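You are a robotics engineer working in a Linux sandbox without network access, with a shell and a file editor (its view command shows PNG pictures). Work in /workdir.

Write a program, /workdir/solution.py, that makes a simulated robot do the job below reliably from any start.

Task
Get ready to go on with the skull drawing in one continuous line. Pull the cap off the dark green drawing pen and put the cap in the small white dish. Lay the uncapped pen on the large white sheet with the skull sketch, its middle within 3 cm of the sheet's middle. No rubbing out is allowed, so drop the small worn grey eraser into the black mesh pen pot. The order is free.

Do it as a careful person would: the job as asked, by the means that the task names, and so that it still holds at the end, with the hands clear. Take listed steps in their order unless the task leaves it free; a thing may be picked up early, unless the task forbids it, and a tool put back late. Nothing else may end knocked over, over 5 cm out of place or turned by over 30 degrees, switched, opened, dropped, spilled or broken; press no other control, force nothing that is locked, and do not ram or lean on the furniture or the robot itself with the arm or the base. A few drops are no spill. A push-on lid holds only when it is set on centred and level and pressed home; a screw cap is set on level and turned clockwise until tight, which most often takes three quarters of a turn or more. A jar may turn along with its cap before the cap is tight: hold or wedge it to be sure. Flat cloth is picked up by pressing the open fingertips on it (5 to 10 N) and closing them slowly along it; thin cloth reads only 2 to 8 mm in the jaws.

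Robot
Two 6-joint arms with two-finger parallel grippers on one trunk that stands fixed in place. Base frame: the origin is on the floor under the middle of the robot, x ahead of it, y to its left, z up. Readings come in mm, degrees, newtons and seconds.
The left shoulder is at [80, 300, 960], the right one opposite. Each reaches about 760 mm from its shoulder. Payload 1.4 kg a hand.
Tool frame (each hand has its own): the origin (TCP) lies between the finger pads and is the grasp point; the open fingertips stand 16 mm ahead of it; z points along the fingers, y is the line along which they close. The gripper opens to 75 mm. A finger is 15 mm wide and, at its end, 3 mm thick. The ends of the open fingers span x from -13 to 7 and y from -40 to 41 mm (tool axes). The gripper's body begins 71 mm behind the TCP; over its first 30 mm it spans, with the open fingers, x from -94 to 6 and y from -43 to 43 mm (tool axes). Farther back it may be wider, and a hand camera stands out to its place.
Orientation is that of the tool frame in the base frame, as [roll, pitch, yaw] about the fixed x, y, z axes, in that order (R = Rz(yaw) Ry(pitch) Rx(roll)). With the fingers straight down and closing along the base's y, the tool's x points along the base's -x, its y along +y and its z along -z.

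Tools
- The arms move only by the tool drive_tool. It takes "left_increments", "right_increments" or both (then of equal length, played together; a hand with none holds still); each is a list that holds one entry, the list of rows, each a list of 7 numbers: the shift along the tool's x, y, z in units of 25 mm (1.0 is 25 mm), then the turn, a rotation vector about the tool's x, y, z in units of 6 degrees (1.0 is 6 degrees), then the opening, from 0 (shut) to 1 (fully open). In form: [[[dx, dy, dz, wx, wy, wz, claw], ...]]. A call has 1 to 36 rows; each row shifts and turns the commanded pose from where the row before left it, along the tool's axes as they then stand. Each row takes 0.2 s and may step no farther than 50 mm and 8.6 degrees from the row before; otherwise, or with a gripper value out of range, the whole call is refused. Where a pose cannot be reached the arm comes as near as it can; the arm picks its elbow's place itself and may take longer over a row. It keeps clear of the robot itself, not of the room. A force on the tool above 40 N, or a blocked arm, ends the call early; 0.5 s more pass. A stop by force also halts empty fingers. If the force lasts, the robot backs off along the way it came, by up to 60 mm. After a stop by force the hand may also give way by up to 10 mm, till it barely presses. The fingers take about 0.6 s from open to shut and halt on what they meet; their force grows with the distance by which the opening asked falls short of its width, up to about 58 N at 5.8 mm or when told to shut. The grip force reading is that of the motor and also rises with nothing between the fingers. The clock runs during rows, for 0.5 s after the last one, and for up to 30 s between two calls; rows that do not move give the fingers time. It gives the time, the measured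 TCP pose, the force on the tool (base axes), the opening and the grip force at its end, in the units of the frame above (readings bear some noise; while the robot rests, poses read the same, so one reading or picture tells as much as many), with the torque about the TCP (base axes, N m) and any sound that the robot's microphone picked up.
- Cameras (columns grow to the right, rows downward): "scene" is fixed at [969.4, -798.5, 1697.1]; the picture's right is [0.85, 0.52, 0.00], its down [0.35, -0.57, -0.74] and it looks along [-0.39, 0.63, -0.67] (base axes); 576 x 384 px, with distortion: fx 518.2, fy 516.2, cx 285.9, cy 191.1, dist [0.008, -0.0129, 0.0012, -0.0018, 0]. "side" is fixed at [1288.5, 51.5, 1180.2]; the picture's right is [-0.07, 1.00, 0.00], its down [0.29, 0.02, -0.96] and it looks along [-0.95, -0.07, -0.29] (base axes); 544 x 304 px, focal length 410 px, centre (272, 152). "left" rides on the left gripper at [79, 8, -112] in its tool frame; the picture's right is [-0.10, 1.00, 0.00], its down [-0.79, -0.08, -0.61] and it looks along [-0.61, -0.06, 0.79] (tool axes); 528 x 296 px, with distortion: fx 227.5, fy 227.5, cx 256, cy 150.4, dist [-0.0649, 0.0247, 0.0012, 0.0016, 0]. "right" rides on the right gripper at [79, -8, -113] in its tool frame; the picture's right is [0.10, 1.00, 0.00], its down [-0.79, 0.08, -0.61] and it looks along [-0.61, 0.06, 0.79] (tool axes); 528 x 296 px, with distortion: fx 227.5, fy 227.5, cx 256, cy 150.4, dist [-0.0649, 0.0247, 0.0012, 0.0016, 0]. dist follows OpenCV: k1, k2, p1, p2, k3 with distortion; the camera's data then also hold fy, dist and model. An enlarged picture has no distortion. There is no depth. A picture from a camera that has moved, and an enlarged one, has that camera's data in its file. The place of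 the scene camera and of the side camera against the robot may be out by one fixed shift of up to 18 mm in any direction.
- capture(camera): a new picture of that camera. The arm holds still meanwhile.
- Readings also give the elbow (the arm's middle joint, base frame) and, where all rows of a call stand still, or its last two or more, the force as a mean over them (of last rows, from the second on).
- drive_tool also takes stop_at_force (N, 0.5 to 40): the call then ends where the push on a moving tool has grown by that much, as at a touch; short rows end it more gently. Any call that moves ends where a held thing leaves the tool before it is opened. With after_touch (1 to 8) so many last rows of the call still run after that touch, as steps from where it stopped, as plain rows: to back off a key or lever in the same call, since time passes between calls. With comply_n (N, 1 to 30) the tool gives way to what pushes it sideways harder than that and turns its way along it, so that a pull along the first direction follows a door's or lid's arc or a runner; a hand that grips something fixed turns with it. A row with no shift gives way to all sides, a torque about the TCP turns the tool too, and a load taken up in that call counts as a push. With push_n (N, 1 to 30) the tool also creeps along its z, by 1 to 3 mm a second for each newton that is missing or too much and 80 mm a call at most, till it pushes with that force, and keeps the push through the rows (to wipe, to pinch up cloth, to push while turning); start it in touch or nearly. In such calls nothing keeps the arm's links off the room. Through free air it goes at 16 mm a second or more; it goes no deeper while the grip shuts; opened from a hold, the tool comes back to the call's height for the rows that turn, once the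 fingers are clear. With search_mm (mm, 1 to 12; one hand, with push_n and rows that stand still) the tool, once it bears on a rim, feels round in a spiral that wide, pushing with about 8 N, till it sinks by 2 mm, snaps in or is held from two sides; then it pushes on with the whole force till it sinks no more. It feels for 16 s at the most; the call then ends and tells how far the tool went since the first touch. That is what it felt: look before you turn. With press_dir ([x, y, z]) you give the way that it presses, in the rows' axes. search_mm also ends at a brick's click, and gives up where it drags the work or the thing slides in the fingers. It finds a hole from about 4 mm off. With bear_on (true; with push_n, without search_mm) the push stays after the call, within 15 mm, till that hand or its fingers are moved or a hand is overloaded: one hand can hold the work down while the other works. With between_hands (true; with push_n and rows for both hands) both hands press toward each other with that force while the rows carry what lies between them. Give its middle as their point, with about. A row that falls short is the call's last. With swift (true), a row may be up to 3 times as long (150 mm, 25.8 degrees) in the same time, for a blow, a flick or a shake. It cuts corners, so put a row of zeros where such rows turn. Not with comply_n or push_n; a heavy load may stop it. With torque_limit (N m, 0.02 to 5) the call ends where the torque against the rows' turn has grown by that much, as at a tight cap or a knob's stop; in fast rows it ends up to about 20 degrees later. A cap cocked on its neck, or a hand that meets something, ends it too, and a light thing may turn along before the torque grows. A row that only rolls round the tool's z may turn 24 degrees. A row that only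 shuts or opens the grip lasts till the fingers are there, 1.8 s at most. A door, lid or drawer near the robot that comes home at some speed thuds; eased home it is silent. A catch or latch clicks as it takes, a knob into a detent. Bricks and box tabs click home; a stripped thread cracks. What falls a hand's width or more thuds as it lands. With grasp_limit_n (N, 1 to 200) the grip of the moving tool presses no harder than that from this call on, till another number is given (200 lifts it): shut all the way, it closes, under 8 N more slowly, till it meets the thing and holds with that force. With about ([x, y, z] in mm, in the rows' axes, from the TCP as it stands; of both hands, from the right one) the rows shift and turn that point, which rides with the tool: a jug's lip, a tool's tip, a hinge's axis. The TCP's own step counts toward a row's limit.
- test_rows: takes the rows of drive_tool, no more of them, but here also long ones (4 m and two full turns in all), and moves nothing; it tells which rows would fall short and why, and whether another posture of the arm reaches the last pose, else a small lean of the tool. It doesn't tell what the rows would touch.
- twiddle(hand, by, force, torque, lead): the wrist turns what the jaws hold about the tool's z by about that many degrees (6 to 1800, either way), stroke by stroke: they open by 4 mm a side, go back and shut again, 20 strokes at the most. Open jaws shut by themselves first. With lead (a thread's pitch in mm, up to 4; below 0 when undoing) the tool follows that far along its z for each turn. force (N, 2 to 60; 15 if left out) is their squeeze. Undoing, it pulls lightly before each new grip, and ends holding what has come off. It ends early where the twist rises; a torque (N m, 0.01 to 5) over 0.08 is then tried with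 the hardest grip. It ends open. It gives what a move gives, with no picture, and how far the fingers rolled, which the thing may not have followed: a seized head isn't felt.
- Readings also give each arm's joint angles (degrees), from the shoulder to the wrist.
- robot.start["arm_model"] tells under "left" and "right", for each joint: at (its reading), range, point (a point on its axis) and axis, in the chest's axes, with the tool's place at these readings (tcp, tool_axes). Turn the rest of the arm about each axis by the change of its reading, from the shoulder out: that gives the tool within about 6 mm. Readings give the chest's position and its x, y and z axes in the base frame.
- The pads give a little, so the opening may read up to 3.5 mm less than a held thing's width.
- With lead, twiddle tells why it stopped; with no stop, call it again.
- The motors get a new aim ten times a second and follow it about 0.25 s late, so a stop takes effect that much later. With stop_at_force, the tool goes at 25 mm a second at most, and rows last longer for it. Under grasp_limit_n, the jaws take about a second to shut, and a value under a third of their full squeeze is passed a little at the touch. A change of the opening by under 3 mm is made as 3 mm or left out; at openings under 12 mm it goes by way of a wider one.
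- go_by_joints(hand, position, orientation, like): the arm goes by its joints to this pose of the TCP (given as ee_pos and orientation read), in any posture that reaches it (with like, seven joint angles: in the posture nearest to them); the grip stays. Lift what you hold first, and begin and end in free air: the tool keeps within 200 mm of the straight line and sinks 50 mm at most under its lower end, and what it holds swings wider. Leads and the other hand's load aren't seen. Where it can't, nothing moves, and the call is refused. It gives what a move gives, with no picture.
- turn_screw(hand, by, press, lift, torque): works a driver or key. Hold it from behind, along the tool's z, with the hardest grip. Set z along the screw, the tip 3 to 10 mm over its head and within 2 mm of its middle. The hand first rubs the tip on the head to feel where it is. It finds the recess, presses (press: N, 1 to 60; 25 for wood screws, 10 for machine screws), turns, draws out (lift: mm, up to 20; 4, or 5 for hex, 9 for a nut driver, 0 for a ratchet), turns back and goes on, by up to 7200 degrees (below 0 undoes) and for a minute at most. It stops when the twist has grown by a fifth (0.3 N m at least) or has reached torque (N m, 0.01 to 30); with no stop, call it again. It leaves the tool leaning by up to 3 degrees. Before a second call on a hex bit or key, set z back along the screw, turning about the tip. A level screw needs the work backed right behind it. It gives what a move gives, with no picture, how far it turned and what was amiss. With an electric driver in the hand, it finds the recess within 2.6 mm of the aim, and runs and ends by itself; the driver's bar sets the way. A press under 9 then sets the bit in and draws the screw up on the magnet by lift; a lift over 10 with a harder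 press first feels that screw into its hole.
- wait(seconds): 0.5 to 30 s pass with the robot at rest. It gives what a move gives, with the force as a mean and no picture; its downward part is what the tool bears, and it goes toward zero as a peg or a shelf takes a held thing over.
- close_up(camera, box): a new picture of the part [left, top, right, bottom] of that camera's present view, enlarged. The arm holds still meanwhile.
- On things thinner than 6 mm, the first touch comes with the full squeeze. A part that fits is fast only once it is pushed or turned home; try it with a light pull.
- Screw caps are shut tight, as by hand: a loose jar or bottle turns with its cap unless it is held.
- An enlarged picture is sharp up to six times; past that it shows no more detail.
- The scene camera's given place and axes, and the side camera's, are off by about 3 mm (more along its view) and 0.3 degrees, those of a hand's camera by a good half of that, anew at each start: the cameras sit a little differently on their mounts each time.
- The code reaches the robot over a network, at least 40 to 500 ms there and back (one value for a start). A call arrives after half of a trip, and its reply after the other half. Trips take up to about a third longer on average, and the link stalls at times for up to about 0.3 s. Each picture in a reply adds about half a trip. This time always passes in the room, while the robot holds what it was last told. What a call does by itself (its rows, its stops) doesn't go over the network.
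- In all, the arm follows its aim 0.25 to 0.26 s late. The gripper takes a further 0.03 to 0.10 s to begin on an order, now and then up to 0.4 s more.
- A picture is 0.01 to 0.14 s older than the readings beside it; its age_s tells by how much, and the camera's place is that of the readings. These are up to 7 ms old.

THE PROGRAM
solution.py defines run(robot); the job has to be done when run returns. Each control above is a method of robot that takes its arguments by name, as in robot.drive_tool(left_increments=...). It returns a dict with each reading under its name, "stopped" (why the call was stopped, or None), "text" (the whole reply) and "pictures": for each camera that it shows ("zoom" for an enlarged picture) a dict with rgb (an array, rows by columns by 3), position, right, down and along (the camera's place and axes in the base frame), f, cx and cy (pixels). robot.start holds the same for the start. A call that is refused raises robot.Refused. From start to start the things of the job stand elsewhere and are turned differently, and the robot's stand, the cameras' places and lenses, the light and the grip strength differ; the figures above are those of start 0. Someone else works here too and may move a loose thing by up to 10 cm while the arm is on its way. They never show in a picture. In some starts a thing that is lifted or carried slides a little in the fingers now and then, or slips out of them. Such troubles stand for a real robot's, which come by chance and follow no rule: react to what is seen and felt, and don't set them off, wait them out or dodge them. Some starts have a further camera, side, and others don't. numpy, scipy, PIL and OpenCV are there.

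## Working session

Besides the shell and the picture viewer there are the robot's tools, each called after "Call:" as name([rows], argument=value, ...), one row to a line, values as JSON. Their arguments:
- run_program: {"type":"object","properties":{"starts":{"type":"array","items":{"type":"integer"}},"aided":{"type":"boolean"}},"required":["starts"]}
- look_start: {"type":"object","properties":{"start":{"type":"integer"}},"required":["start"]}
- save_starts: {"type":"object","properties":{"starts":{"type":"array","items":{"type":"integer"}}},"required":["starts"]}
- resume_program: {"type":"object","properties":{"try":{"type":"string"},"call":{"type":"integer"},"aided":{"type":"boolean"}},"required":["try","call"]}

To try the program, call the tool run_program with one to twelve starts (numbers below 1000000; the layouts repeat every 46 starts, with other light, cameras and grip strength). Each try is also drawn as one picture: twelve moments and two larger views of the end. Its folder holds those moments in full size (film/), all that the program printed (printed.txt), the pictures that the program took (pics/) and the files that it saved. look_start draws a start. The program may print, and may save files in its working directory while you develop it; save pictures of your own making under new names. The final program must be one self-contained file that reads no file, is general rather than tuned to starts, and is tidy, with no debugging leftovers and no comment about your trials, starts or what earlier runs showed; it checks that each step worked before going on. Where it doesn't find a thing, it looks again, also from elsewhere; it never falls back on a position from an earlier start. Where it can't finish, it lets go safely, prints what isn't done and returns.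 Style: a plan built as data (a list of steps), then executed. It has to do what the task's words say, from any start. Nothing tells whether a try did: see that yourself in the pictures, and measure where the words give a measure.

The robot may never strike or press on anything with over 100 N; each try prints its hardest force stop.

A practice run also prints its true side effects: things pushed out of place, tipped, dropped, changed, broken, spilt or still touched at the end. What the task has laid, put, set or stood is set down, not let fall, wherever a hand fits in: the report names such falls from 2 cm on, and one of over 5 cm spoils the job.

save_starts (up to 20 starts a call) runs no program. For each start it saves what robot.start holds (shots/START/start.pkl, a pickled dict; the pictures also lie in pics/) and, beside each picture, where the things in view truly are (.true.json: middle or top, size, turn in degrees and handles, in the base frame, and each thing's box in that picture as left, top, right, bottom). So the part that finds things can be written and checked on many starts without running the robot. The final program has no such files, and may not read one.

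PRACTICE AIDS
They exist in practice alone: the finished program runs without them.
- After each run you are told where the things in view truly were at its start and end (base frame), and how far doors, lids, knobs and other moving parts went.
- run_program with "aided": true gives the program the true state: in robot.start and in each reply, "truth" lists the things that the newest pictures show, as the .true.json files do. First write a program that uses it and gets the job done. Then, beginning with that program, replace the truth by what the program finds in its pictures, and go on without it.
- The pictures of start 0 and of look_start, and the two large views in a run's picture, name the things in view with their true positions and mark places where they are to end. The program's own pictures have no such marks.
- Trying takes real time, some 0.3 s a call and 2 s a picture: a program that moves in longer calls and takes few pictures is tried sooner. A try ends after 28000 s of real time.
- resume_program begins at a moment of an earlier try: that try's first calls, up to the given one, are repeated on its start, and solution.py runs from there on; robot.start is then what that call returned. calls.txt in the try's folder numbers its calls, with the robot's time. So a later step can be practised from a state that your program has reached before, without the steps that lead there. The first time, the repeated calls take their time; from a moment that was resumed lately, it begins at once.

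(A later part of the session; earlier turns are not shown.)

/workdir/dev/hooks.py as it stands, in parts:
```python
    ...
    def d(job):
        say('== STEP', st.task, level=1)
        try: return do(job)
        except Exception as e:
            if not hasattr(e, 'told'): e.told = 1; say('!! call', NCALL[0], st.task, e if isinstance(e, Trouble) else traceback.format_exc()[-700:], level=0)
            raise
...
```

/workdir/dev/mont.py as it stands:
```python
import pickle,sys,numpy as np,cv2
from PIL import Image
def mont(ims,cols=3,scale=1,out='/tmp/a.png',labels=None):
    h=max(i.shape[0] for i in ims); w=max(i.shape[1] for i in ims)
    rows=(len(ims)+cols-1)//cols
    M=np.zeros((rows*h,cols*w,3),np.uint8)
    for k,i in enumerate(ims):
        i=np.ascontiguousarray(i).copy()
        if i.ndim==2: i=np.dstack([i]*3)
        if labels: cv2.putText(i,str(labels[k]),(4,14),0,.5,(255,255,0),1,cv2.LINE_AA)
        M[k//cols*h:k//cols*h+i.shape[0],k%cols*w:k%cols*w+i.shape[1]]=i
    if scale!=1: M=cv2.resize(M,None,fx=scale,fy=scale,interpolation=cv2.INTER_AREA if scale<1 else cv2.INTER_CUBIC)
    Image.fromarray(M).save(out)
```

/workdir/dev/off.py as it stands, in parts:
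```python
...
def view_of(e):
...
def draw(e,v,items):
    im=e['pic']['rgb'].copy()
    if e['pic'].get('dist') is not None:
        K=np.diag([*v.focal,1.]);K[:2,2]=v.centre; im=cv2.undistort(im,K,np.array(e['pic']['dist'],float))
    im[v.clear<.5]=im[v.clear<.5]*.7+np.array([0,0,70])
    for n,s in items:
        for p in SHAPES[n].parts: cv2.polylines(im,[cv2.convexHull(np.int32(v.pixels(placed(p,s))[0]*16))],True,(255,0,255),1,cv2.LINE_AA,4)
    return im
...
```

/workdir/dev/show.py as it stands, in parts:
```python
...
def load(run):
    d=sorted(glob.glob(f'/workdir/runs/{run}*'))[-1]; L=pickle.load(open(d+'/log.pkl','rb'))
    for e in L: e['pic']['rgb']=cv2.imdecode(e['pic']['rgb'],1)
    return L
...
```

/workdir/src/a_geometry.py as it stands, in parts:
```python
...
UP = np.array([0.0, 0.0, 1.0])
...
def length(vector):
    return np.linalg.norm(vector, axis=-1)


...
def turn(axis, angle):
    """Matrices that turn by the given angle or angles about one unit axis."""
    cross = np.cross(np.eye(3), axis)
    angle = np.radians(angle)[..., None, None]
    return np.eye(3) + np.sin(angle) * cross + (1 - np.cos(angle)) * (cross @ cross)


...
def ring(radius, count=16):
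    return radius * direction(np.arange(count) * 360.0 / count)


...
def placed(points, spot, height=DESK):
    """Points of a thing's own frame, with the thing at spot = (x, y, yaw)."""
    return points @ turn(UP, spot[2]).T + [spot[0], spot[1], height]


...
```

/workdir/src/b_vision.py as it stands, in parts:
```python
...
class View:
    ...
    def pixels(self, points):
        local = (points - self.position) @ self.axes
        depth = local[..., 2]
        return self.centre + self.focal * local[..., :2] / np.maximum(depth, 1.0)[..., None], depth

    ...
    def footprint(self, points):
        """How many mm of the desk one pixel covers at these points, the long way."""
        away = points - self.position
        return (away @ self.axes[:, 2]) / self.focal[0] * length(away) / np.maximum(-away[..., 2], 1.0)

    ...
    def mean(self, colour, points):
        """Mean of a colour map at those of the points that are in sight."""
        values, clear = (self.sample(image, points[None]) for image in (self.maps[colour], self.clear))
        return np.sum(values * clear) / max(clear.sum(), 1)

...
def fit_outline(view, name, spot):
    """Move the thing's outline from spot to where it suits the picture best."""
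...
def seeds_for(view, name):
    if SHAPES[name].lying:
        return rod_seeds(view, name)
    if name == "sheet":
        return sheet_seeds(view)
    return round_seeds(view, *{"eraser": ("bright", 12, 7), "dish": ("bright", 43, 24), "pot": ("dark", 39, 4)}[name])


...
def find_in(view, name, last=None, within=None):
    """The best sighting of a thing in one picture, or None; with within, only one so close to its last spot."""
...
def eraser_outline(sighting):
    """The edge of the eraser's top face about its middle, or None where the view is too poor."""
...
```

```bash
cd /workdir; cat src/e_job.py; cat dev/hooks.py; cat dev/build.sh dev/ed.py dev/tr.sh dev/m.py dev/l.py dev/off.py dev/ev.py
```

```text
# ---------------------------------------------------------------------------- picking up and setting down

@dataclass
class Handling:
    widths: tuple         # what the jaws may read on it
    opening: float        # how wide they come down on it
    squeeze: float        # N
    facings: tuple        # headings of the hand against the thing's yaw


@dataclass
class Target:
    floor: float          # height of the fingertips as they let go
    heights: tuple        # how far over that the hand stops to look
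    tilts: tuple          # by how much its lean may differ from that at the grasp
    upset: float          # cost of each degree of that
    touch: bool = False   # whether it sinks on till it touches


HANDLING = {
    "eraser": Handling((14, 34), 52, 25, tuple(range(0, 360, 10))),
    "capped pen": Handling((7, 19), 38, 50, (0, 180)),
    "pen": Handling((7, 15), 38, 40, (0, 180)),
    "cap": Handling((7, 19), 38, 30, (0, 180)),
}
TARGETS = {
    "pot": Target(DESK + POT_HEIGHT - 12, (50, 30), tuple(range(-40, 81, 10)), 0.025),
    "dish": Target(DESK + 11, (HOVER, 26), (-16, -8, 0, 8, 16), 0.25),
    "sheet": Target(DESK + 1, (30,), (0,), 0.0, touch=True),
}
LEANS = np.arange(-16.0, 45.0, 6.0)
CAP_MIDDLE = 59.0
CAPPED_LENGTH = 140
CAP_GRIPS = combinations([180], [36, 42], [CAP_MIDDLE + 6])
BARREL_GRIPS = combinations([0], [37], [-18])
RECOIL = LIFT_OFF + ((55, HOVER + 5), (110, HOVER + 5))


def pair_up(spots, grips):
    """Every grip at every spot, as ways."""
    spots, grips = np.reshape(spots, (3, -1)), np.reshape(grips, (3, -1))
    return np.vstack([np.repeat(spots, grips.shape[1], 1), np.tile(grips, spots.shape[1])])


def cheapest(ways, cost):
    if not np.isfinite(cost.min(initial=np.inf)):
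        raise Trouble("the hand can't get there")
    return ways[:, cost.argmin()]


class Job:
    """What the steps of the plan do, and how they are checked."""

    def __init__(self, robot):
        self.desk = Desk(robot)
        self.hands, self.spots = self.desk.hands, self.desk.spots
        self.first_views = [(View(robot.start["pictures"][hand.name]), hand, hand.read_joints) for hand in self.hands]
        self.free = None              # for each point of the map, how far bare desk reaches round it
        self.eraser_edge = None
        self.capped = True            # None where only a look can tell
        self.delivered = set()

    def holder(self, name):
        return next((hand for hand in self.hands if hand.load and hand.load.name == name), None)

    def descend(self, hand, name, costs, floor, heights):
        """Come down over a thing by stages, looking anew at each; gives the way to stand at it."""
        way, stage = cheapest(*costs()), 0
        for _ in range(9):
            position, axes = holding_pose(way, floor)
            back = direction(way[2] + way[3]) * way[4] * max(heights[stage] - 55, 0) / 50
            (hand.move if stage else hand.travel)(position + heights[stage] * UP - back, axes)
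            self.desk.watch(name, None if name == "sheet" else hand, widely=not stage)
            way = cheapest(*costs())
            new_position, new_axes = holding_pose(way, floor)
            if length(new_position - position) > 14 or length(rotation_vector(axes.T @ new_axes)) > 14:
                hand.rise(position[2] - DESK + HOVER)
                stage = 0
            elif stage == len(heights) - 1:
                return way
            else:
                stage += 1
        raise Trouble(f"the {name} doesn't stay put")

    def pick_costs(self, hand, name, grips, extra):
        ways = pair_up(self.spots[name], grips)
        if name == "eraser" and self.eraser_edge is not None:
            widths = np.ptp(self.eraser_edge @ direction(ways[2] + ways[3] + 90)[:, :2].T, axis=0)
            extra = extra + 1.5 * (widths - widths.min())
        return ways, hand.rate(ways, DESK, HANDLING[name].opening, [name], extra + hand.detour(ways, DESK))

    def take(self, hand, name, grips, extra=0.0, heights=(120, HOVER, 15)):
        """Close the jaws on a thing that lies on the desk, by the best of the grips."""
        handling = HANDLING[name]
        hand.set_jaws(handling.opening)
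        way = self.descend(hand, name, lambda: self.pick_costs(hand, name, grips, extra), DESK, heights)
        hand.sink(*holding_pose(way, DESK))
        hand.set_jaws(0.0, grasp_limit_n=handling.squeeze)
        if not handling.widths[0] < hand.width < handling.widths[1]:
            raise Trouble(f"the jaws read {hand.width:.0f} mm, which is not the {name}")
        hand.load = Load(name, way[3:].copy(), hand.width)

    def lift(self, hand):
        del self.spots[hand.load.name]
        hand.rise(HOVER + 14)

    def fetch(self, name, onward):
        """Pick a thing up by its middle; onward(hand, lean) is the cost of what is to follow."""
        sighting = self.desk.find(name)
        if name == "eraser":
            self.eraser_edge = eraser_outline(sighting)
        grips, offers = combinations(HANDLING[name].facings, LEANS, [0]), []
        for hand in self.hands:
            if not hand.load:
                later = [min(onward(hand, lean), 40) + abs(lean - 8) / 25 for lean in LEANS]
                extra = np.interp(grips[1], LEANS, later)
                offers.append((self.pick_costs(hand, name, grips, extra)[1].min(), hand, extra))
        if not offers:
            raise Trouble("no hand is free")
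        _, hand, extra = min(offers, key=lambda offer: offer[0])
        hand.other.park()
        self.take(hand, name, grips, extra)
        self.lift(hand)
        return hand

    def ways_to(self, target, grip):
        facing, lean, along = grip
        leans = [lean + tilt for tilt in TARGETS[target].tilts if -25 < lean + tilt < 85]
        return combinations(*self.spots[target][:2, None], range(0, 360, 10), [facing], leans, [along])

    def delivery_costs(self, hand, target):
        place, load = TARGETS[target], hand.load
        ways = self.ways_to(target, load.grip)
        extra = hand.detour(ways, place.floor) + place.upset * np.abs(ways[4] - load.grip[1])
        return ways, hand.rate(ways, place.floor, load.width + RELEASE, [load.name], extra)

    def deliver(self, hand, target):
        """Bring what the hand holds to its target and let go there."""
        place, name = TARGETS[target], hand.load.name
        for _ in range(3):
            way = self.descend(hand, target, lambda: self.delivery_costs(hand, target), place.floor, place.heights)
            position, axes = holding_pose(way, place.floor)
            hand.move(position + 14 * UP, axes)
            hand.sink(position, axes, place.touch)
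            self.desk.watch(target)
            if length(self.spots[target][:2] - way[:2]) < 18:
                hand.release()
                self.delivered.add(name)
                if name == "pen":
                    self.spots[name] = way[:3].copy()
            hand.rise(position[2] - DESK + HOVER + 10)
            if not hand.load:
                return
        raise Trouble(f"the {target} doesn't stay put")

    def set_aside(self, hand, taker=None, grips=None, sweep=LIFT_OFF):
        """Set the load on bare desk, still held, and so that taker can get at it by one of the grips."""
        load, calibration = hand.load, self.desk.calibration
        spots = combinations(range(280, 601, 20), range(-260, 261, 20), range(0, 360, 15))
        outline = SHAPES[load.name].points[::5] @ inverse(turn(UP, spots[2]))
        cells = np.int32(calibration.to_map(spots[:2].T[:, None] + outline[..., :2], calibration.state) - REGION[0])
        free = self.free[cells[..., 1], cells[..., 0]].min(-1)
        spots, free = spots[:, free > 4], free[free > 4]
        ways, ignore = pair_up(spots, load.grip), [load.name] + ([taker.name, hand.name] if taker else [])
        extra, later = 8 * ramp(free, 35, 0) ** 2 + hand.detour(ways, DESK), 0.0
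        if taker:
            later = np.minimum(taker.strain(pair_up(spots, grips), DESK), 1e3).reshape(-1, grips.shape[1]).min(1)
        cost = hand.rate(ways, DESK, load.width + RELEASE, ignore, extra + later, load, sweep)
        if taker:
            cost = taker.rate(pair_up(spots, grips), DESK, HANDLING[load.name].opening, ignore,
                              np.repeat(cost - later, grips.shape[1]), None, sweep).reshape(-1, grips.shape[1]).min(1)
        way = cheapest(ways, cost)
        position, axes = holding_pose(way, DESK)
        hand.travel(position + HOVER * UP, axes)
        self.desk.hand_view(hand)
        hand.move(position + 14 * UP, axes)
        hand.sink(position, axes)
        self.spots[load.name] = way[:3].copy()

    def pull_apart(self, cap_hand, pen_hand, ahead):
        """Draw the hands apart along the pen till the cap comes off.

        The arms bend a long way before the pull is strong enough, so each step also sets the hands
        straight again. They work high enough to spring back freely when the cap lets go.
        """
        hands, outward = (cap_hand, pen_hand), np.array([ahead, -ahead])
        starts, attitudes = zip(*(hand.pose for hand in hands))

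        def shift_to(shifts, keep_lag, rows):
            self.desk.drive({hand: hand.line(start + shift, axes, rows)
                             for hand, start, shift, axes in zip(hands, starts, shifts, attitudes)}, keep_lag)
            return np.array([hand.pose[0] for hand in hands]) - starts

        shifts = shift_to([HOVER * UP] * 2, False, 5)
        for _ in range(15):
            parted = np.sum(shifts * outward)
            if parted > 55:
                shift_to(outward * [[20], [70]] + (HOVER + 3) * UP, False, 8)
                return
            level = HOVER + 3 - min(hand.lag[2] for hand in hands)
            shifts = shift_to(np.r_[shifts.mean(0)[:2], level] + (parted / 2 + 11) * outward, True, 3)
        raise Trouble("the cap does not come off")

    # ------------------------------------------------------------------------ what the steps do

    def survey(self):
        """Map the grain of the desk, find the things, and note where the desk is bare."""
        for hand in self.hands:
            hand.park()
        views = [self.desk.scene_view(), *self.desk.tiles()]
        calibration = self.desk.calibration
        calibration.draw_map(views)
        for name in ("sheet", "dish", "pot", "eraser", "capped pen"):
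            with contextlib.suppress(Trouble):
                self.desk.find(name, views)
        if len(self.spots) < 3:
            raise Trouble("most of the things are not to be seen")
        bare, outlines = np.uint8(calibration.bare), []
        for name, spot in self.spots.items():
            points = calibration.to_map(placed(SHAPES[name].points, spot)[:, :2], calibration.state)
            outlines.append(cv2.convexHull(np.int32(points - REGION[0])))
            if name in HANDLING:
                cv2.polylines(bare, outlines[-1:], True, 1, 40)
        between = cv2.fillConvexPoly(np.zeros_like(bare), cv2.convexHull(np.vstack(outlines)), 1)
        bare = cv2.morphologyEx(bare, cv2.MORPH_CLOSE, np.ones((5, 5)))
        self.free = cv2.distanceTransform(bare & between, cv2.DIST_L2, 3)
        for view, hand, joints in self.first_views:
            self.desk.learn_from(view, hand, joints)

    def bring(self, name, target):
        """Take a thing to its target, by way of a second grasp where the first doesn't reach there."""
        def onward(hand, lean):
            return hand.strain(self.ways_to(target, (0, lean, 0)), TARGETS[target].floor).min()

        if target not in self.spots:
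            self.desk.find(target)
        hand = self.holder(name) or self.fetch(name, onward)
        hand.other.park()
        if not np.isfinite(self.delivery_costs(hand, target)[1].min()):
            taker, lean = min(itertools.product(self.hands, LEANS), key=lambda choice: onward(*choice))
            self.set_aside(hand, taker, combinations((0, 180), [lean], [0]))
            hand.release()
            hand.park()
            hand = self.fetch(name, onward)
        self.deliver(hand, target)
        hand.park()

    def uncap(self):
        """One hand lays the pen across the robot's front by its cap, the other takes the barrel, both pull."""
        name = "capped pen"
        if "sheet" not in self.spots:
            self.desk.find("sheet")
        pen_hand = min(self.hands, key=lambda hand: length(hand.rest[:2] - self.spots["sheet"][:2]))
        cap_hand = pen_hand.other
        pen_hand.park()
        self.desk.find(name)
        steep = np.abs(CAP_GRIPS[1] - 42) / 4
        if not np.isfinite(self.pick_costs(cap_hand, name, CAP_GRIPS, steep)[1].min()):
            hand = self.fetch(name, lambda *_: 0.0)
            self.set_aside(hand, cap_hand, CAP_GRIPS)
            hand.release()
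            hand.park()
        self.take(cap_hand, name, CAP_GRIPS, steep)
        self.lift(cap_hand)
        self.set_aside(cap_hand, pen_hand, BARREL_GRIPS, RECOIL)
        self.take(pen_hand, name, BARREL_GRIPS, heights=(90, HOVER, 15))
        self.capped, spot = None, self.spots.pop(name)
        ahead = direction(spot[2])
        for hand in self.hands:
            hand.load.grip[2] = (carried(NIP[None], *hand.pose)[0] - spot) @ ahead
        self.pull_apart(cap_hand, pen_hand, ahead)
        pen_hand.load.name, cap_hand.load.name = "pen", "cap"
        cap_hand.load.grip[2] -= CAP_MIDDLE
        self.capped = False

    def let_go(self, names):
        """Set down those of the things named that are held, and bring the free hands to rest."""
        holders = [hand for hand in self.hands if hand.load and hand.load.name in names]
        if len(holders) == 2 and holders[0].load.name == holders[1].load.name:
                self.desk.drive({hand: hand.line(np.r_[hand.pose[0][:2], DESK + 12], hand.pose[1], 12)
                                 for hand in holders}, False)
            for hand in holders:
                hand.load = None
        for hand in sorted(self.hands, key=lambda hand: bool(hand.load)):
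                if hand.load and hand in holders:
                    if hand.load.name not in self.spots:
                        self.set_aside(hand)
                    hand.release()
                elif not hand.load and hand.opening == 0:
                    hand.release()
                hand.park()

    # ------------------------------------------------------------------------ how the steps are checked

    def surveyed(self):
        return self.free is not None

    def eraser_in_pot(self):
        if self.holder("eraser") or "eraser" in self.spots:
            return False
        if shows_eraser(self.desk.find("pot")):
            return True
        return "eraser" in self.delivered and not self.desk.sight("eraser", self.desk.scene_view(), None)

    def uncapped(self):
        if self.capped is None:
            self.spots.pop("capped pen", None)
            self.capped = rod_length(self.desk.find("pen")) > CAPPED_LENGTH
            if self.capped:
                del self.spots["pen"]
        return not self.capped

    def pen_on_sheet(self):
        if self.holder("pen"):
            return False
        sheet = self.desk.find("sheet")
        return length(self.desk.find("pen", [sheet.view]).spot[:2] - sheet.spot[:2]) < 22

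    def cap_in_dish(self):
        if self.holder("cap"):
            return False
        return shows_cap(self.desk.find("dish"))

    def hands_clear(self):
        return all(hand.parked and not hand.load for hand in self.hands)


# ---------------------------------------------------------------------------- the plan

@dataclass(eq=False)
class Step:
    task: str
    do: Callable
    check: Callable
    after: tuple = ()     # steps that must be done first
    handles: tuple = ()   # things that are set down again if the step goes wrong


SURVEY = Step("find the things on the desk", Job.survey, Job.surveyed)
UNCAP = Step("pull the cap off the pen", Job.uncap, Job.uncapped, (SURVEY,), ("capped pen",))
PLAN = [
    SURVEY,
    Step("drop the eraser into the pot", lambda job: job.bring("eraser", "pot"), Job.eraser_in_pot,
         (SURVEY,), ("eraser",)),
    UNCAP,
    Step("lay the pen on the middle of the sheet", lambda job: job.bring("pen", "sheet"), Job.pen_on_sheet,
         (UNCAP,), ("pen",)),
    Step("put the cap in the dish", lambda job: job.bring("cap", "dish"), Job.cap_in_dish,
         (UNCAP,), ("cap",)),
    Step("take the hands clear", lambda job: job.let_go(HANDLING), Job.hands_clear),
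]
TRIES = 6


def carry_out(job, step, tries):
    """Work at a step till its check passes; gives what is wrong where it has to be left for now."""
    while True:
        before = tries[step]
        try:
            if step.check(job):
                return None
            if before == TRIES:
                return "it does not look done"
            tries[step] += 1
            step.do(job)
        except Exception as trouble:
            tries[step] = min(before + 1, TRIES)
            job.let_go(step.handles)
            if before == TRIES or any(hand.load for hand in job.hands):
                return str(trouble)


def run(robot):
    """Go through the plan till a whole round finds nothing more to try."""
    job, tries, spent = Job(robot), collections.Counter(), None
    while spent != sum(tries.values()):
        undone, spent = {}, sum(tries.values())
        for step in PLAN:
            waiting = any(earlier in undone for earlier in step.after)
            reason = "an earlier step is not done" if waiting else carry_out(job, step, tries)
            if reason is not None:
                undone[step] = reason
    for step, reason in undone.items():
        print(f"Not done: {step.task} ({reason}).")
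    if not undone:
        print("The job is done.")


# ============ practice hooks (never in the final file)
import pickle, time, traceback
np.set_printoptions(suppress=True, linewidth=200, precision=1)
LOG = []; LINES = []; VERBOSE = globals().get('VERBOSE', 0)
TN = {'capped pen': 'drawing pen', 'pen': 'drawing pen', 'cap': 'pen cap', 'eraser': 'worn eraser', 'dish': 'mixing dish', 'pot': 'pen pot', 'sheet': 'drawing sheet'}
def say(*a, level=1):
    s = ' '.join(str(x) for x in a); LINES.append(s)
    if level <= VERBOSE: print(s)
_call = Desk.call; NCALL = [0]
def call(self, control, **kw):
    r = _call(self, control, **kw); NCALL[0] += 1
    if control == 'drive_tool':
        for h in self.hands:
            k = h.name + '_increments'
            if k in kw:
                p, R = h.pose
                say(' ', NCALL[0], r['t'], h.name[0], 'n%d' % len(kw[k][0]), p, 'lean %.1f' % np.degrees(np.arccos(-R[2, 2])), 'roll %.1f' % np.degrees(np.arcsin(R[2, 1])), 'lag', h.linkage.pose(h.aim)[0] - h.linkage.pose(h.read_joints)[0], 'F', r[h.name + '_ft_force'], 'w', h.width, r[h.name + '_gripper_force'],
                    {a: b for a, b in kw.items() if 'incr' not in a} or '', r['stopped'] or '', r['text'][r['text'].find('sound'):][:80] if 'sound' in r['text'] else '', level=2)
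    else:
        pic = dict(list(r['pictures'].values())[0]); pic['rgb'] = cv2.imencode('.png', pic['rgb'])[1]
        LOG.append(dict(n=NCALL[0], cam=kw.get('camera'), zoom=control == 'close_up', pic=pic, truth=r.get('truth'), state=self.calibration.state.copy(), spots={k: v.copy() for k, v in self.spots.items()},
                        read={k: v for k, v in self.reading.items() if k not in ('pictures', 'truth', 'text')}))
        say(' ', NCALL[0], control, kw.get('camera'), 'pic', len(LOG) - 1, level=3)
    return r
Desk.call = call
_upd = Calibration.update
def upd(self, view, hand, joints):
    p0 = hand.linkage.pose(joints + self.state[hand.slot])[0]; ok = _upd(self, view, hand, joints)
    say('   cal', hand.name[0], ok, hand.linkage.pose(joints + self.state[hand.slot])[0] - p0, 's', self.state[:3], level=2)
    if LOG and LOG[-1]['cam'] == hand.name: LOG[-1]['state'] = self.state.copy()
    return ok
Calibration.update = upd
_fi = find_in
def find_in(view, name, last=None, *a, **k):
    s = _fi(view, name, last, *a, **k)
    T = {t['name']: t for t in (LOG[-1]['truth'] or [])} if LOG else {}
    say('   see', name, 'pic', len(LOG) - 1, None if s is None else '%s %.2f/%.2f' % (s.spot, s.match, s.seen), ('true', T[TN[name]].get('centre')) if TN[name] in T else '', level=2)
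    return s
def traced(cls, name):
    f = getattr(cls, name)
    def g(self, *a, **k):
        say(name, *[getattr(x, 'name', x) for x in a if isinstance(x, (str, Hand))], level=1)
        try: return f(self, *a, **k)
        except Exception as e:
            if not hasattr(e, 'told'): e.told = 1; say('!! call', NCALL[0], name, e if isinstance(e, Trouble) else traceback.format_exc()[-700:], level=0)
            raise
    setattr(cls, name, g)
for n in ('take', 'deliver', 'set_aside', 'fetch', 'pull_apart', 'let_go'): traced(Job, n)
traced(Desk, 'find'); traced(Hand, 'park')
def wrap_step(st):
    do, check = st.do, st.check
    def d(job):
        say('== STEP', st.task, level=1)
        try: return do(job)
        except Exception as e:
            if not hasattr(e, 'told'): e.told = 1; say('!! call', NCALL[0], st.task, e if isinstance(e, Trouble) else traceback.format_exc()[-700:], level=0)
            raise
    def c(job):
        try: r = check(job)
        except Exception as e:
            say('!! call', NCALL[0], 'check', st.task, e if isinstance(e, Trouble) else traceback.format_exc()[-700:], level=0); raise
        say('== check', st.task, r, level=1); return r
    st.do, st.check = d, c
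for st in PLAN: wrap_step(st)
_run = run
def run(robot):
    t = time.process_time()
    try: _run(robot)
    except Exception: print(traceback.format_exc()[-1500:])
    finally:
        print('calls', NCALL[0], 'pics', len(LOG), 'cpu %.0f' % (time.process_time() - t))
        pickle.dump(LOG, open('log.pkl', 'wb')); open('trace.txt', 'w').write('\n'.join(LINES))
#!/bin/bash
# build.sh [verbosity]  -> practice build;  build.sh final -> clean file
cd /workdir
cat src/*.py > solution.py
if [ "$1" != final ]; then echo "VERBOSE=${1:-0}" >> solution.py; cat dev/hooks.py >> solution.py; for f in "${@:2}"; do cat $f >> solution.py; done; fi
python3 -m py_compile solution.py && wc -l solution.py
def sub(f,a,b):
    s=open(f).read(); assert s.count(a)==1,(f,a,s.count(a)); open(f,'w').write(s.replace(a,b))
def between(f,a,b,new):
    s=open(f).read(); i=s.index(a); j=s.index(b,i) if b else len(s); open(f,'w').write(s[:i]+new+s[j:])
A,B,C,D,E_=['/workdir/src/'+n for n in ('a_geometry.py','b_vision.py','c_arms.py','d_hands.py','e_job.py')]
H='/workdir/dev/hooks.py'
#!/bin/bash
# tr.sh RUNPREFIX [from-pattern] [to-pattern]
d=$(ls -d /workdir/runs/$1* | tail -1)
grep -v -E "capture|close_up|^park|^find" $d/trace.txt | sed -n "/${2:-.}/,/${3:-NEVERMATCH}/p" | sed -e "s/('true', /T/; s/ \+/ /g; s/\[ /[/g" | cut -c1-${W:-140}
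import sys; sys.path.insert(0,'/workdir/dev')
from show import load
from mont import mont
ims=[];lab=[]
for a in sys.argv[3:]:
    r,ii=a.split(':'); L=load(r)
    for i in ii.split(','): ims.append(L[int(i)]['pic']['rgb']); lab.append(r[-6:]+':'+i)
mont(ims,cols=int(sys.argv[1]),scale=float(sys.argv[2]),labels=lab)
import sys; sys.path.insert(0,'/workdir/dev')
from show import load
for r in sys.argv[1:]:
    L=load(r); print(r,[(i,e['n'],e['cam'][0]+('z' if e['zoom'] else '')) for i,e in enumerate(L)])
import sys,pickle,glob,types; sys.path.insert(0,'/workdir/dev')
from show import load
from mont import mont
exec(''.join(open(f).read() for f in sorted(glob.glob('/workdir/src/*.py'))))
np.set_printoptions(suppress=True,linewidth=190,precision=2)
TN = {'capped pen': 'drawing pen', 'pen': 'drawing pen', 'cap': 'pen cap', 'eraser': 'worn eraser', 'dish': 'mixing dish', 'pot': 'pen pot', 'sheet': 'drawing sheet'}
S0=pickle.load(open('/workdir/shots/0/start.pkl','rb'))
def view_of(e):
    d=Desk(types.SimpleNamespace(start={**S0,**e['read']})); d.calibration.state=e['state']; v=View(e['pic'])
    if e['cam']=='scene':
        v.position+=e['state'][:3]
        for h in d.hands: v.hide(h.parts(),8)
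        return v
    h=d.hands[e['cam']=='right']; q=h.read_joints
    v.hide([carried(p,*h.linkage.pose(q)) for p in fingers(h.width)+BODY],2)
    v=d.calibration.corrected(v,h,q,e['state']); v.hide(h.other.parts(),6); return v
def draw(e,v,items):
    im=e['pic']['rgb'].copy()
    if e['pic'].get('dist') is not None:
        K=np.diag([*v.focal,1.]);K[:2,2]=v.centre; im=cv2.undistort(im,K,np.array(e['pic']['dist'],float))
    im[v.clear<.5]=im[v.clear<.5]*.7+np.array([0,0,70])
    for n,s in items:
        for p in SHAPES[n].parts: cv2.polylines(im,[cv2.convexHull(np.int32(v.pixels(placed(p,s))[0]*16))],True,(255,0,255),1,cv2.LINE_AA,4)
    return im
def chans(e):
    r,g,b=np.moveaxis(np.log(cv2.GaussianBlur(e['pic']['rgb'].astype(np.float32),(0,0),.7)+4),-1,0)
    w,rd=r-b,r-g; wood=(w>.5)&(rd>.17); wood&=w>np.percentile(w[wood],70)-.15
    n=[np.median(c[wood]) for c in(w,rd,g)]; plain=(n[0]-w)/.7
    return plain,g-n[2],n[1]-rd-.3*plain,n[1]-rd
"""evaluate the finder on logged pictures against close-up estimates"""
exec(open('/workdir/dev/off.py').read())
cv2.setNumThreads(1)
import collections
def truth_of(e,n):
    T={t['name']:t for t in e['truth'] or []}; t=T.get(TN[n])
    if not t or t['centre'][2]>{'pot':800,'dish':766,'eraser':755}.get(n,757): return None
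    if n in('pen','capped pen'):
        c=T.get('pen cap')
        if c is None: return None
        if (abs(length(np.array(c['centre'])-t['centre'])-59)<2)!=(n=='capped pen'): return None
    if n=='cap' and 'drawing pen' in T and length(np.array(T['drawing pen']['centre'])-t['centre'])<62: return None
    yaw=t['yaw']+89 if SHAPES[n].lying else -45. if n=='sheet' else 0.
    if n=='capped pen': yaw=np.degrees(np.arctan2(*(np.array(c['centre'])-t['centre'])[1::-1]))
    elif n in e['spots'] and abs(wrap(yaw-e['spots'][n][2]))>90: yaw+=180
    return np.r_[t['centre'][:2],yaw]
import os; ONLY=os.environ.get('ONLY','capped pen,pen,cap,eraser,dish,pot,sheet').split(',')
def one(run):
    L=load(run)[:60]; cal=Calibration(np.array(L[0]['pic']['position'])); offs=[]; out=[]
    for e in L:
        if e['zoom'] and e['pic']['f']>1200 and len(offs)<4:
            v=view_of(e)
            for n in ('capped pen','eraser','dish'):
                t=truth_of(e,n)
                if t is None: continue
                s=find_in(v,n,np.r_[cal.from_map(t[:2],e['state']),t[2]],40)
                if s and s.seen>.98: offs.append(cal.to_map(s.spot[:2],e['state'])-t[:2])
    off=np.median(offs,0); rng=np.random.default_rng(0)
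    for i,e in enumerate(L):
        if e['zoom']: continue
        v=view_of(e)
        for n in ('capped pen','pen','cap','eraser','dish','pot','sheet'):
            t=truth_of(e,n)
            if t is None or n not in ONLY or n not in e['spots'] or (n=='sheet' and e['cam']!='scene'): continue
            ref=np.r_[cal.from_map(t[:2]+off,e['state']),t[2]]
            if e['cam']!='scene' and length(v.position[:2]-ref[:2])>230: continue
            if fit_outline(v,n,ref).seen<.4: continue
            s=find_in(v,n,ref+np.r_[rng.normal(0,4,2),0],35 if e['cam']!='scene' else 140)
            d=None if s is None else (s.spot[:2]-ref[:2])@turn(UP,t[2])[:2,:2]
            out.append((run,i,n,e['cam'][0]!='s',d,s and s.match,s and s.seen))
    return out
if __name__=='__main__':
    runs=sorted({d.split('/')[-1] for p in sys.argv[1:] for d in glob.glob('/workdir/runs/'+p+'*')})
    R=sum(map(one,runs),[]); G=collections.defaultdict(list)
    for r in R: G[r[2],r[3]].append(r)
    for k,g in sorted(G.items()):
        d=np.array([r[4] for r in g if r[4] is not None]).reshape(-1,2)
        print(k,len(g),'missed',sum(r[4] is None for r in g),'mean',d.mean(0),'rms',np.sqrt((d**2).mean(0)),'max',np.abs(d).max(0,initial=0),'minmatch %.2f'%min([r[5] for r in g if r[5]],default=0),
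              'worst',[(r[0][-4:],r[1]) for r in sorted(g,key=lambda r:-(1e3 if r[4] is None else length(r[4])))[:5]])
    if os.environ.get('LIST'):
        for r in R:
            if r[3] and r[4] is not None and (length(r[4])>8): print(r[0][-6:],r[1],r[2],r[4],'%.2f %.2f'%(r[5],r[6]))
```

```bash
cd /workdir; ls -d runs/012*; W=170 dev/tr.sh 012_start_14 . "pull the cap" 2>/dev/null | head -50; ls runs | tail -12; cat dev/show.py
```

```text
runs/012_start10
runs/012_start11
runs/012_start12
runs/012_start13
runs/012_start14
runs/012_start15
runs/012_start16
runs/012_start8
011_start6
011_start7
011_start8
011_start9
012_start10
012_start11
012_start12
012_start13
012_start14
012_start15
012_start16
012_start8
import sys,pickle,glob,cv2,numpy as np
sys.path.insert(0,'/workdir/dev')
from mont import mont
def load(run):
    d=sorted(glob.glob(f'/workdir/runs/{run}*'))[-1]; L=pickle.load(open(d+'/log.pkl','rb'))
    for e in L: e['pic']['rgb']=cv2.imdecode(e['pic']['rgb'],1)
    return L
if __name__=='__main__':
    L=load(sys.argv[1]); idx=[int(a) for a in sys.argv[2].split(',')]
    mont([L[i]['pic']['rgb'] for i in idx],cols=int(sys.argv[3]) if len(sys.argv)>3 else 2,scale=float(sys.argv[4]) if len(sys.argv)>4 else 1,labels=idx)
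```

```bash
cd /workdir; W=170 dev/tr.sh 012_start14 . "pull the cap" | head -60; python3 dev/l.py 012_start14 | cut -c1-700
```

```text
== check find the things on the desk False
== STEP find the things on the desk
 1 2.2 l n7 [299.5 479.1 947.5] lean 0.4 roll 0.2 lag [0.5 0.9 2.5] F [4.9, 2.4, 0.3] w 74.9 0.1 
 2 4.4 r n7 [300.8 -481. 945.1] lean 0.2 roll -0.2 lag [-0.8 1. 4.9] F [0.5, -0.4, -1.2] w 74.9 0.0 
 see sheet pic 4 [590.2 248.4 135.1] 0.95/0.95 T[603.0, 245.0, 750.0])
 see dish pic 4 [243.8 226.1 0. ] 0.78/1.00 T[262.0, 223.0, 765.0])
 see dish pic 5 [242.9 227. 0. ] 0.89/1.00 T[262.0, 223.0, 765.0])
 see pot pic 5 [602.2 -100.5 0. ] 0.73/1.00 T[617.0, -101.0, 799.0])
 see pot pic 6 [601.1 -101.5 0. ] 0.76/1.00 T[617.0, -101.0, 799.0])
 see eraser pic 6 [532. -4. 0.] 0.81/1.00 T[546.0, -6.0, 754.0])
 see eraser pic 7 [532.5 -4.5 0. ] 0.81/1.00 T[546.0, -6.0, 754.0])
 see capped pen pic 7 [358. 49.6 -138. ] 0.78/1.00 T[376.0, 48.0, 756.0])
 see capped pen pic 8 [356.9 48.6 -138. ] 0.89/1.00 T[376.0, 48.0, 756.0])
 cal l True [2.6 -2.2 0.7] s [12.5 -2.5 -9.6]
 cal r True [-1.1 -4.5 3.7] s [12.3 -4.4 -9.7]
== check find the things on the desk True
== check drop the eraser into the pot False
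== STEP drop the eraser into the pot
fetch eraser
 see eraser pic 9 [549.6 -9.2 0. ] 0.82/1.00 T[546.0, -6.0, 754.0])
 see eraser pic 10 [549.1 -9.2 0. ] 0.81/1.00 T[546.0, -6.0, 754.0])
take left eraser
 14 12.9 l n1 [302.8 477.6 947.7] lean 1.0 roll 0.3 lag [1.3 0.8 2.4] F [2.1, 1.2, -0.8] w 52.1 0.1 
 15 17.5 l n19 [511.5 26.1 891.9] lean 32.4 roll 0.0 lag [1.3 -4.8 -4.9] F [3.5, -2.1, 0.6] w 52.1 0.1 
 cal l True [4.6 7.9 -2.7] s [14.3 0.8 -8.9]
 see eraser pic 11 [550.1 -3.9 0. ] 0.77/1.00 T[546.0, -6.0, 754.0])
 see capped pen pic 12 None T[376.0, 48.0, 756.0])
 see dish pic 12 [264.7 228.4 0. ] 0.87/0.74 T[262.0, 223.0, 765.0])
 see pot pic 12 [620. -98.9 0. ] 0.76/1.00 T[617.0, -101.0, 799.0])
 see sheet pic 12 [605.8 245.8 135.1] 0.97/0.95 T[603.0, 245.0, 750.0])
 18 21.3 l n8 [543.2 0. 804.6] lean 31.3 roll 0.3 lag [2.3 -4.5 -3.7] F [-5.6, 5.1, 1.2] w 52.1 0.1 
 cal l True [0.6 1.8 -0.9] s [13.9 1. -9.4]
 see eraser pic 13 None T[546.0, -6.0, 754.0])
 see eraser pic 14 [551. -4.8 0. ] 0.83/0.79 T[546.0, -6.0, 754.0])
 21 24.0 l n2 [550.4 -5.2 788.4] lean 32.7 roll 0.2 lag [-1.7 -0.4 -10.2] F [-6.2, 3.9, 2.3] w 52.1 0.1 
 cal l True [0.5 -0.1 -0.1] s [14. 0.9 -9.9]
 see eraser pic 15 None T[546.0, -6.0, 754.0])
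 see eraser pic 16 None T[546.0, -6.0, 754.0])
 see eraser pic 16 None T[546.0, -6.0, 754.0])
!! call 23 take the eraser is no longer where it was
let_go
 24 26.8 l n3 [548.7 -1.6 801.4] lean 31.4 roll -0.0 lag [2.2 -3.7 13.6] F [-4.9, 2.2, -2.2] w 52.1 0.0 
 25 31.8 l n21 [302.4 479.7 949.3] lean 0.6 roll -0.5 lag [-2.4 0.3 0.7] F [5.3, 2.8, 1.6] w 52.1 0.1 
== check drop the eraser into the pot False
== STEP drop the eraser into the pot
fetch eraser
 see eraser pic 17 [550.8 -3.9 0. ] 0.82/1.00 T[546.0, -6.0, 754.0])
 see eraser pic 18 [551.3 -3.9 0. ] 0.81/1.00 T[546.0, -6.0, 754.0])
take left eraser
 28 33.9 l n1 [301.6 479.5 949.1] lean 0.5 roll -0.5 lag [-1.6 0.5 0.9] F [3.3, 1.2, 0.6] w 52.1 0.1 
 29 38.5 l n19 [513.7 27.2 892.3] lean 32.1 roll 0.2 lag [1.3 -0.6 -5.3] F [1.6, -0.9, 1.0] w 52.1 0.1 
 cal l True [-0.8 -1.4 0.6] s [13.8 1.2 -10.7]
 see eraser pic 19 [550.9 -3.6 0. ] 0.78/1.00 T[546.0, -6.0, 754.0])
 see capped pen pic 20 None T[376.0, 48.0, 756.0])
 see dish pic 20 [265.7 228.2 0. ] 0.84/0.83 T[262.0, 223.0, 765.0])
 see pot pic 20 [619.8 -99.4 0. ] 0.76/1.00 T[617.0, -101.0, 799.0])
 see sheet pic 20 [606.1 245.6 135.1] 0.97/0.95 T[603.0, 245.0, 750.0])
 32 42.6 l n9 [547.8 3.3 806.1] lean 32.2 roll -0.1 lag [-0.9 -3.1 -4.9] F [-11.5, 5.9, 0.8] w 52.1 0.0 
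 cal l True [0.3 1. -0.7] s [13.2 1.4 -11.3]
 see eraser pic 21 None T[546.0, -6.0, 754.0])
012_start14 [(0, 3, 's'), (1, 4, 'sz'), (2, 5, 'sz'), (3, 6, 'sz'), (4, 7, 'sz'), (5, 8, 'sz'), (6, 9, 'sz'), (7, 10, 'sz'), (8, 11, 'sz'), (9, 12, 's'), (10, 13, 'sz'), (11, 16, 'l'), (12, 17, 's'), (13, 19, 'l'), (14, 20, 's'), (15, 22, 'l'), (16, 23, 's'), (17, 26, 's'), (18, 27, 'sz'), (19, 30, 'l'), (20, 31, 's'), (21, 33, 'l'), (22, 34, 's'), (23, 36, 'l'), (24, 37, 's'), (25, 40, 's'), (26, 41, 'sz'), (27, 44, 'l'), (28, 45, 's'), (29, 47, 'l'), (30, 48, 's'), (31, 50, 'l'), (32, 51, 's'), (33, 54, 's'), (34, 55, 'sz'), (35, 58, 'l'), (36, 59, 's'), (37, 61, 'l'), (38, 62, 's'), (39, 64, 'l'), (40, 65, 's'), (41, 68, 's'), (42, 69, 'sz'), (43, 72, 'l'), (44, 73, 's'), (45, 75, 'l'), (
```

```bash
cd /workdir; cat > /tmp/p.py <<'E'
exec(open('/workdir/dev/off.py').read())
ims=[];lab=[]
for run,ii in (('012_start14',(11,13,15)),('012_start16',(11,13,14))):
    L=load(run)
    print([(i,e['cam'][0]) for i,e in enumerate(L)][9:20])
    for i in ii:
        e=L[i]; v=view_of(e)
        if e['cam']=='scene': continue
        s=fit_outline(v,'eraser',e['spots']['eraser'])
        print(run,i,s.spot,s.match,s.seen,'bright',v.mean('bright',placed(ring(5)+8*UP,s.spot)),'wood',v.mean('wood',placed(ring(30),s.spot)),'ringbright',v.mean('bright',placed(ring(30),s.spot)),v.position)
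        ims+=[draw(e,v,[('eraser',s.spot)]),np.uint8(255*np.dstack([v.maps['bright'],v.maps['wood']*.5,v.maps['pale']]))]; lab+=[i,i]
mont(ims,cols=2,scale=1,labels=lab)
E
OMP_NUM_THREADS=1 timeout 100 python3 /tmp/p.py
```

```text
[(9, 's'), (10, 's'), (11, 'l'), (12, 's'), (13, 'l'), (14, 's'), (15, 'l'), (16, 's'), (17, 's'), (18, 's'), (19, 'l')]
012_start14 11 [551.17  -4.47   0.  ] 0.76566404 1.0 bright 1.0 wood 0.4375 ringbright 0.029791452 [421.33 118.75 942.9 ]
012_start14 13 [551.15  -4.99   0.  ] 0.55916053 1.0 bright 1.0 wood 0.3125 ringbright 0.19905491 [451.33  88.62 859.27]
012_start14 15 [553.14  -5.84   0.  ] 0.46400198 1.0 bright 1.0 wood 0.3125 ringbright 0.26673144 [457.57  82.58 839.75]
[(9, 's'), (10, 's'), (11, 'r'), (12, 's'), (13, 'r'), (14, 'r'), (15, 's'), (16, 's'), (17, 's'), (18, 'r'), (19, 's')]
012_start16 11 [ 566.2  -142.75    0.  ] 0.84769744 1.0 bright 1.0 wood 0.98713964 ringbright 0.0 [ 531.01 -346.03  911.07]
012_start16 13 [ 568.14 -143.16    0.  ] 0.8318015 1.0 bright 1.0 wood 0.9628296 ringbright 0.0104188025 [ 553.51 -277.53  834.25]
012_start16 14 [ 580.79 -122.95    0.  ] 0.0013205982 0.9537712895377128 bright 0.0 wood 0.89404297 ringbright 0.0003596166 [ 523.13 -278.69  793.95]
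```

View /tmp/a.png

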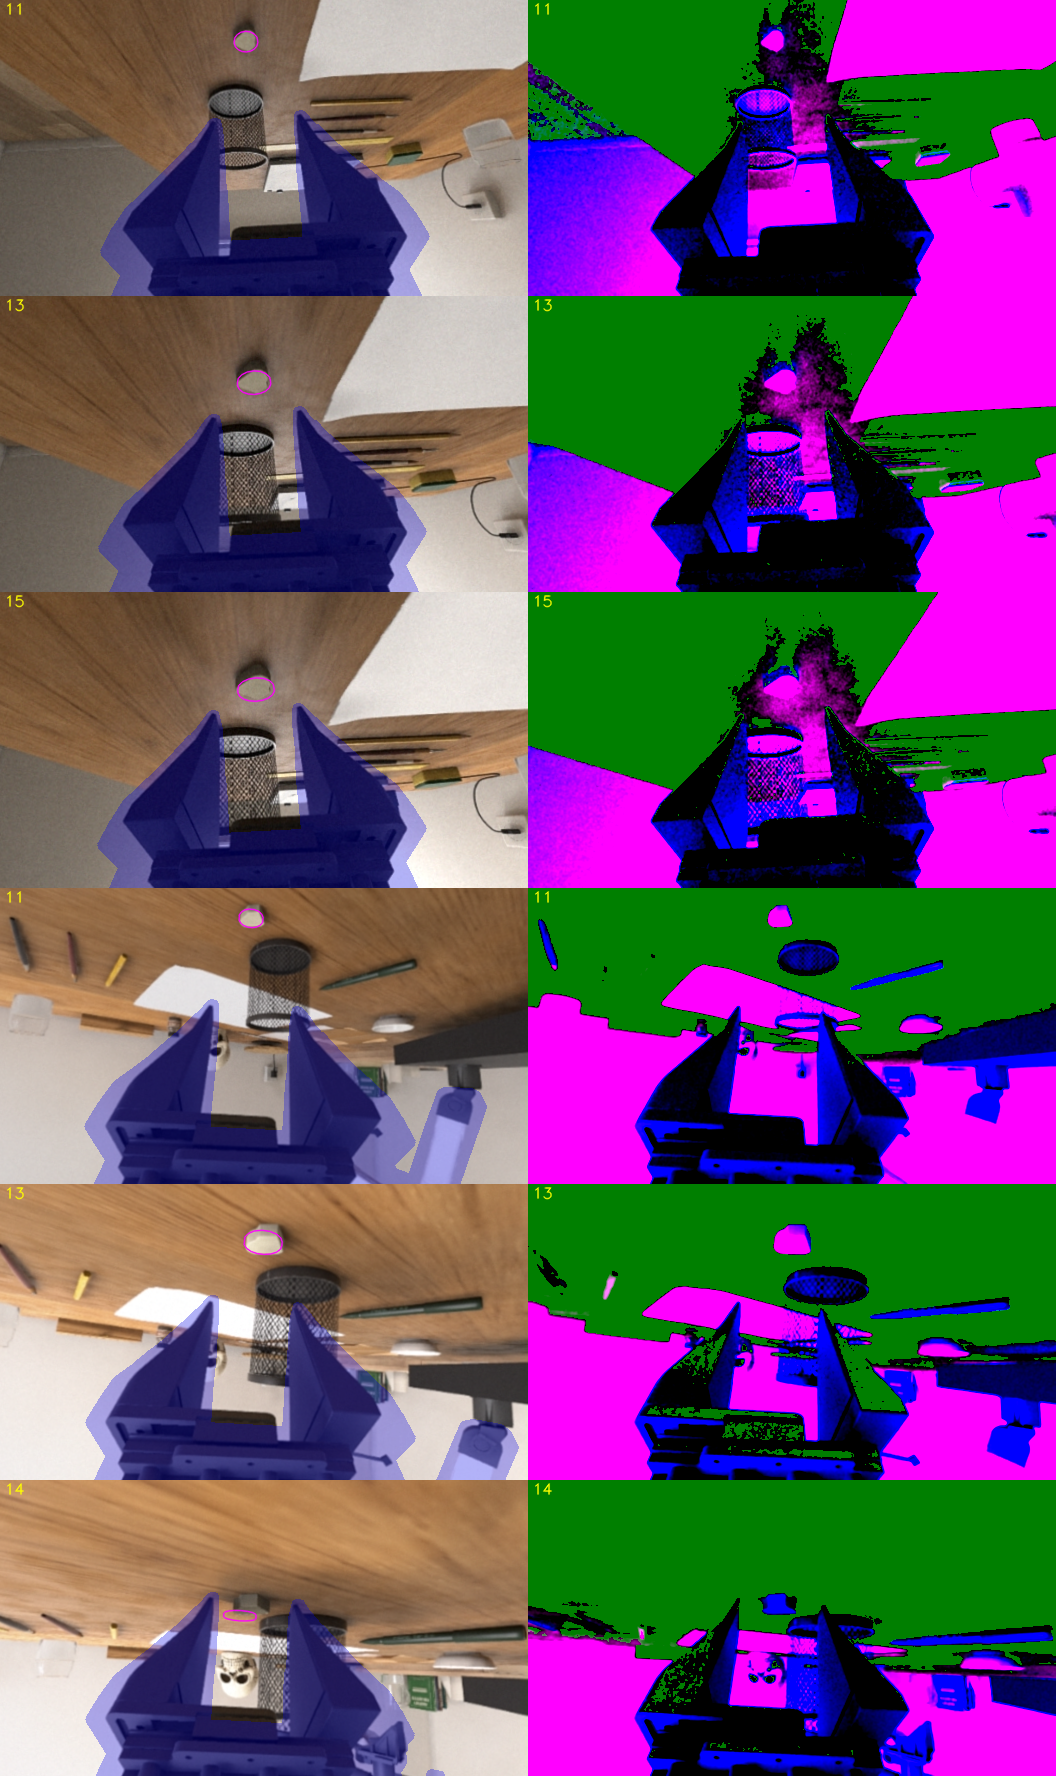

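```bash
cd /workdir; cat > /tmp/p.py <<'E'
exec(open('/workdir/dev/off.py').read())
cv2.setNumThreads(1)
runs=sorted(d.split('/')[-1] for p in ('011','012') for d in glob.glob('/workdir/runs/'+p+'*'))
T=[];F=[];W=collections.defaultdict(list)
for run in runs:
    L=load(run)
    ref=next(e['spots']['eraser'] for e in L if 'eraser' in e['spots'])
    for i,e in enumerate(L[:5]):
        v=view_of(e)
        for seed in seeds_for(v,'eraser'):
            s=fit_outline(v,'eraser',seed)
            if s.seen<.85: continue
            row=(run[-7:],i,s.spot[:2].round(),round(float(s.match),2),round(float(v.mean('bright',placed(ring(5)+8*UP,s.spot))),2),round(float(v.mean('wood',placed(ring(30),s.spot))),2),round(float(v.mean('bright',placed(ring(30),s.spot))),2))
            (T if length(s.spot[:2]-ref[:2])<15 else F).append(row)
print('true');[print(r) for r in sorted(T,key=lambda r:r[3])[:4]];[print(r) for r in sorted(T,key=lambda r:r[5])[:4]]
print('false');[print(r) for r in sorted(F,key=lambda r:-r[3])[:14]]
E
OMP_NUM_THREADS=1 timeout 300 python3 /tmp/p.py
```

```text
true
('start12', 1, array([437., -44.]), 0.76, 1.0, 1.0, 0.0)
('start13', 0, array([ 502., -264.]), 0.78, 1.0, 1.0, 0.0)
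('start13', 1, array([ 502., -265.]), 0.78, 1.0, 1.0, 0.0)
('_start1', 0, array([487., -68.]), 0.79, 1.0, 1.0, 0.0)
('start11', 4, array([571., -35.]), 0.85, 1.0, 0.98, 0.0)
('_start1', 3, array([487., -68.]), 0.82, 1.0, 0.99, 0.0)
('_start9', 0, array([473., -16.]), 0.81, 1.0, 0.99, 0.0)
('_start9', 3, array([474., -16.]), 0.79, 1.0, 0.99, 0.0)
false
('_start8', 3, array([ 909., -293.]), 0.62, 1.0, 0.7, 0.0)
('_start8', 3, array([ 909., -293.]), 0.62, 1.0, 0.7, 0.0)
('start12', 2, array([419., 414.]), 0.5, 1.0, 0.75, 0.22)
('start13', 0, array([ 415., -536.]), 0.5, 0.94, 0.0, 0.27)
('start13', 3, array([ 839., -252.]), 0.5, 1.0, 1.0, 0.0)
('_start1', 2, array([369., 400.]), 0.49, 1.0, 0.75, 0.24)
('_start8', 4, array([446., 418.]), 0.49, 1.0, 0.77, 0.2)
('start13', 4, array([594., 450.]), 0.49, 1.0, 0.62, 0.38)
('_start8', 4, array([446., 418.]), 0.49, 1.0, 0.77, 0.2)
('_start3', 4, array([558., 483.]), 0.48, 1.0, 0.62, 0.38)
('_start5', 2, array([382., 378.]), 0.48, 1.0, 0.62, 0.38)
('_start5', 4, array([576., 461.]), 0.48, 1.0, 0.61, 0.38)
('_start5', 4, array([382., 377.]), 0.48, 1.0, 0.62, 0.36)
('start13', 0, array([594., 450.]), 0.48, 1.0, 0.62, 0.38)
```

```bash
cd /workdir; cat > /tmp/p.py <<'E'
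exec(open('/workdir/dev/off.py').read())
cv2.setNumThreads(1)
runs=sorted(d.split('/')[-1] for p in ('011','012') for d in glob.glob('/workdir/runs/'+p+'*'))
ims=[];lab=[]
for run in runs:
    L=load(run); e=L[10]; v=view_of(e); s=find_in(v,'eraser',e['spots']['eraser'])
    t={t['name']:t for t in e['truth']}['worn eraser']
    R=turn(UP,t['yaw']); x,y=np.meshgrid(np.arange(-22,22,.2),np.arange(22,-22,-.2)); P=np.dstack([x,y,0*x])@R.T+np.r_[s.spot[:2],758.5]
    im=cv2.remap(e['pic']['rgb'],np.float32(v.pixels(P)[0]),None,cv2.INTER_CUBIC)
    o=eraser_outline(s)
    if o is not None:
        q=(np.c_[o,0*o[:,0]]@R)[:,:2]; cv2.polylines(im,[np.int32(np.c_[(q[:,0]+22)*5,(22-q[:,1])*5])],True,(255,0,255),1)
    ims.append(im); lab.append(run[-7:]); print(run,t.get('size'),t['yaw'],round(float(v.footprint(np.r_[s.spot[:2],750])),2))
mont(ims,cols=4,scale=1,labels=lab)
E
OMP_NUM_THREADS=1 timeout 300 python3 /tmp/p.py
```

```text
011_start1 [23.0, 28.0, 8.0] 14.0 0.39
011_start3 [23.0, 28.0, 8.0] -117.0 0.38
011_start4 [23.0, 28.0, 8.0] -149.0 0.46
011_start5 [23.0, 28.0, 8.0] 167.0 0.45
011_start6 [23.0, 28.0, 8.0] -109.0 0.47
011_start7 [23.0, 28.0, 8.0] 131.0 0.37
011_start8 [23.0, 28.0, 8.0] 151.0 0.48
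011_start9 [23.0, 28.0, 8.0] -54.0 0.48
012_start10 [23.0, 28.0, 8.0] 177.0 0.46
012_start11 [23.0, 28.0, 8.0] -9.0 0.34
012_start12 [23.0, 28.0, 8.0] -127.0 0.36
012_start13 [23.0, 28.0, 8.0] 175.0 0.53
012_start14 [23.0, 28.0, 8.0] 44.0 0.37
012_start15 [23.0, 28.0, 8.0] 122.0 0.37
012_start16 [23.0, 28.0, 8.0] -45.0 0.37
012_start8 [23.0, 28.0, 8.0] 151.0 0.48
```

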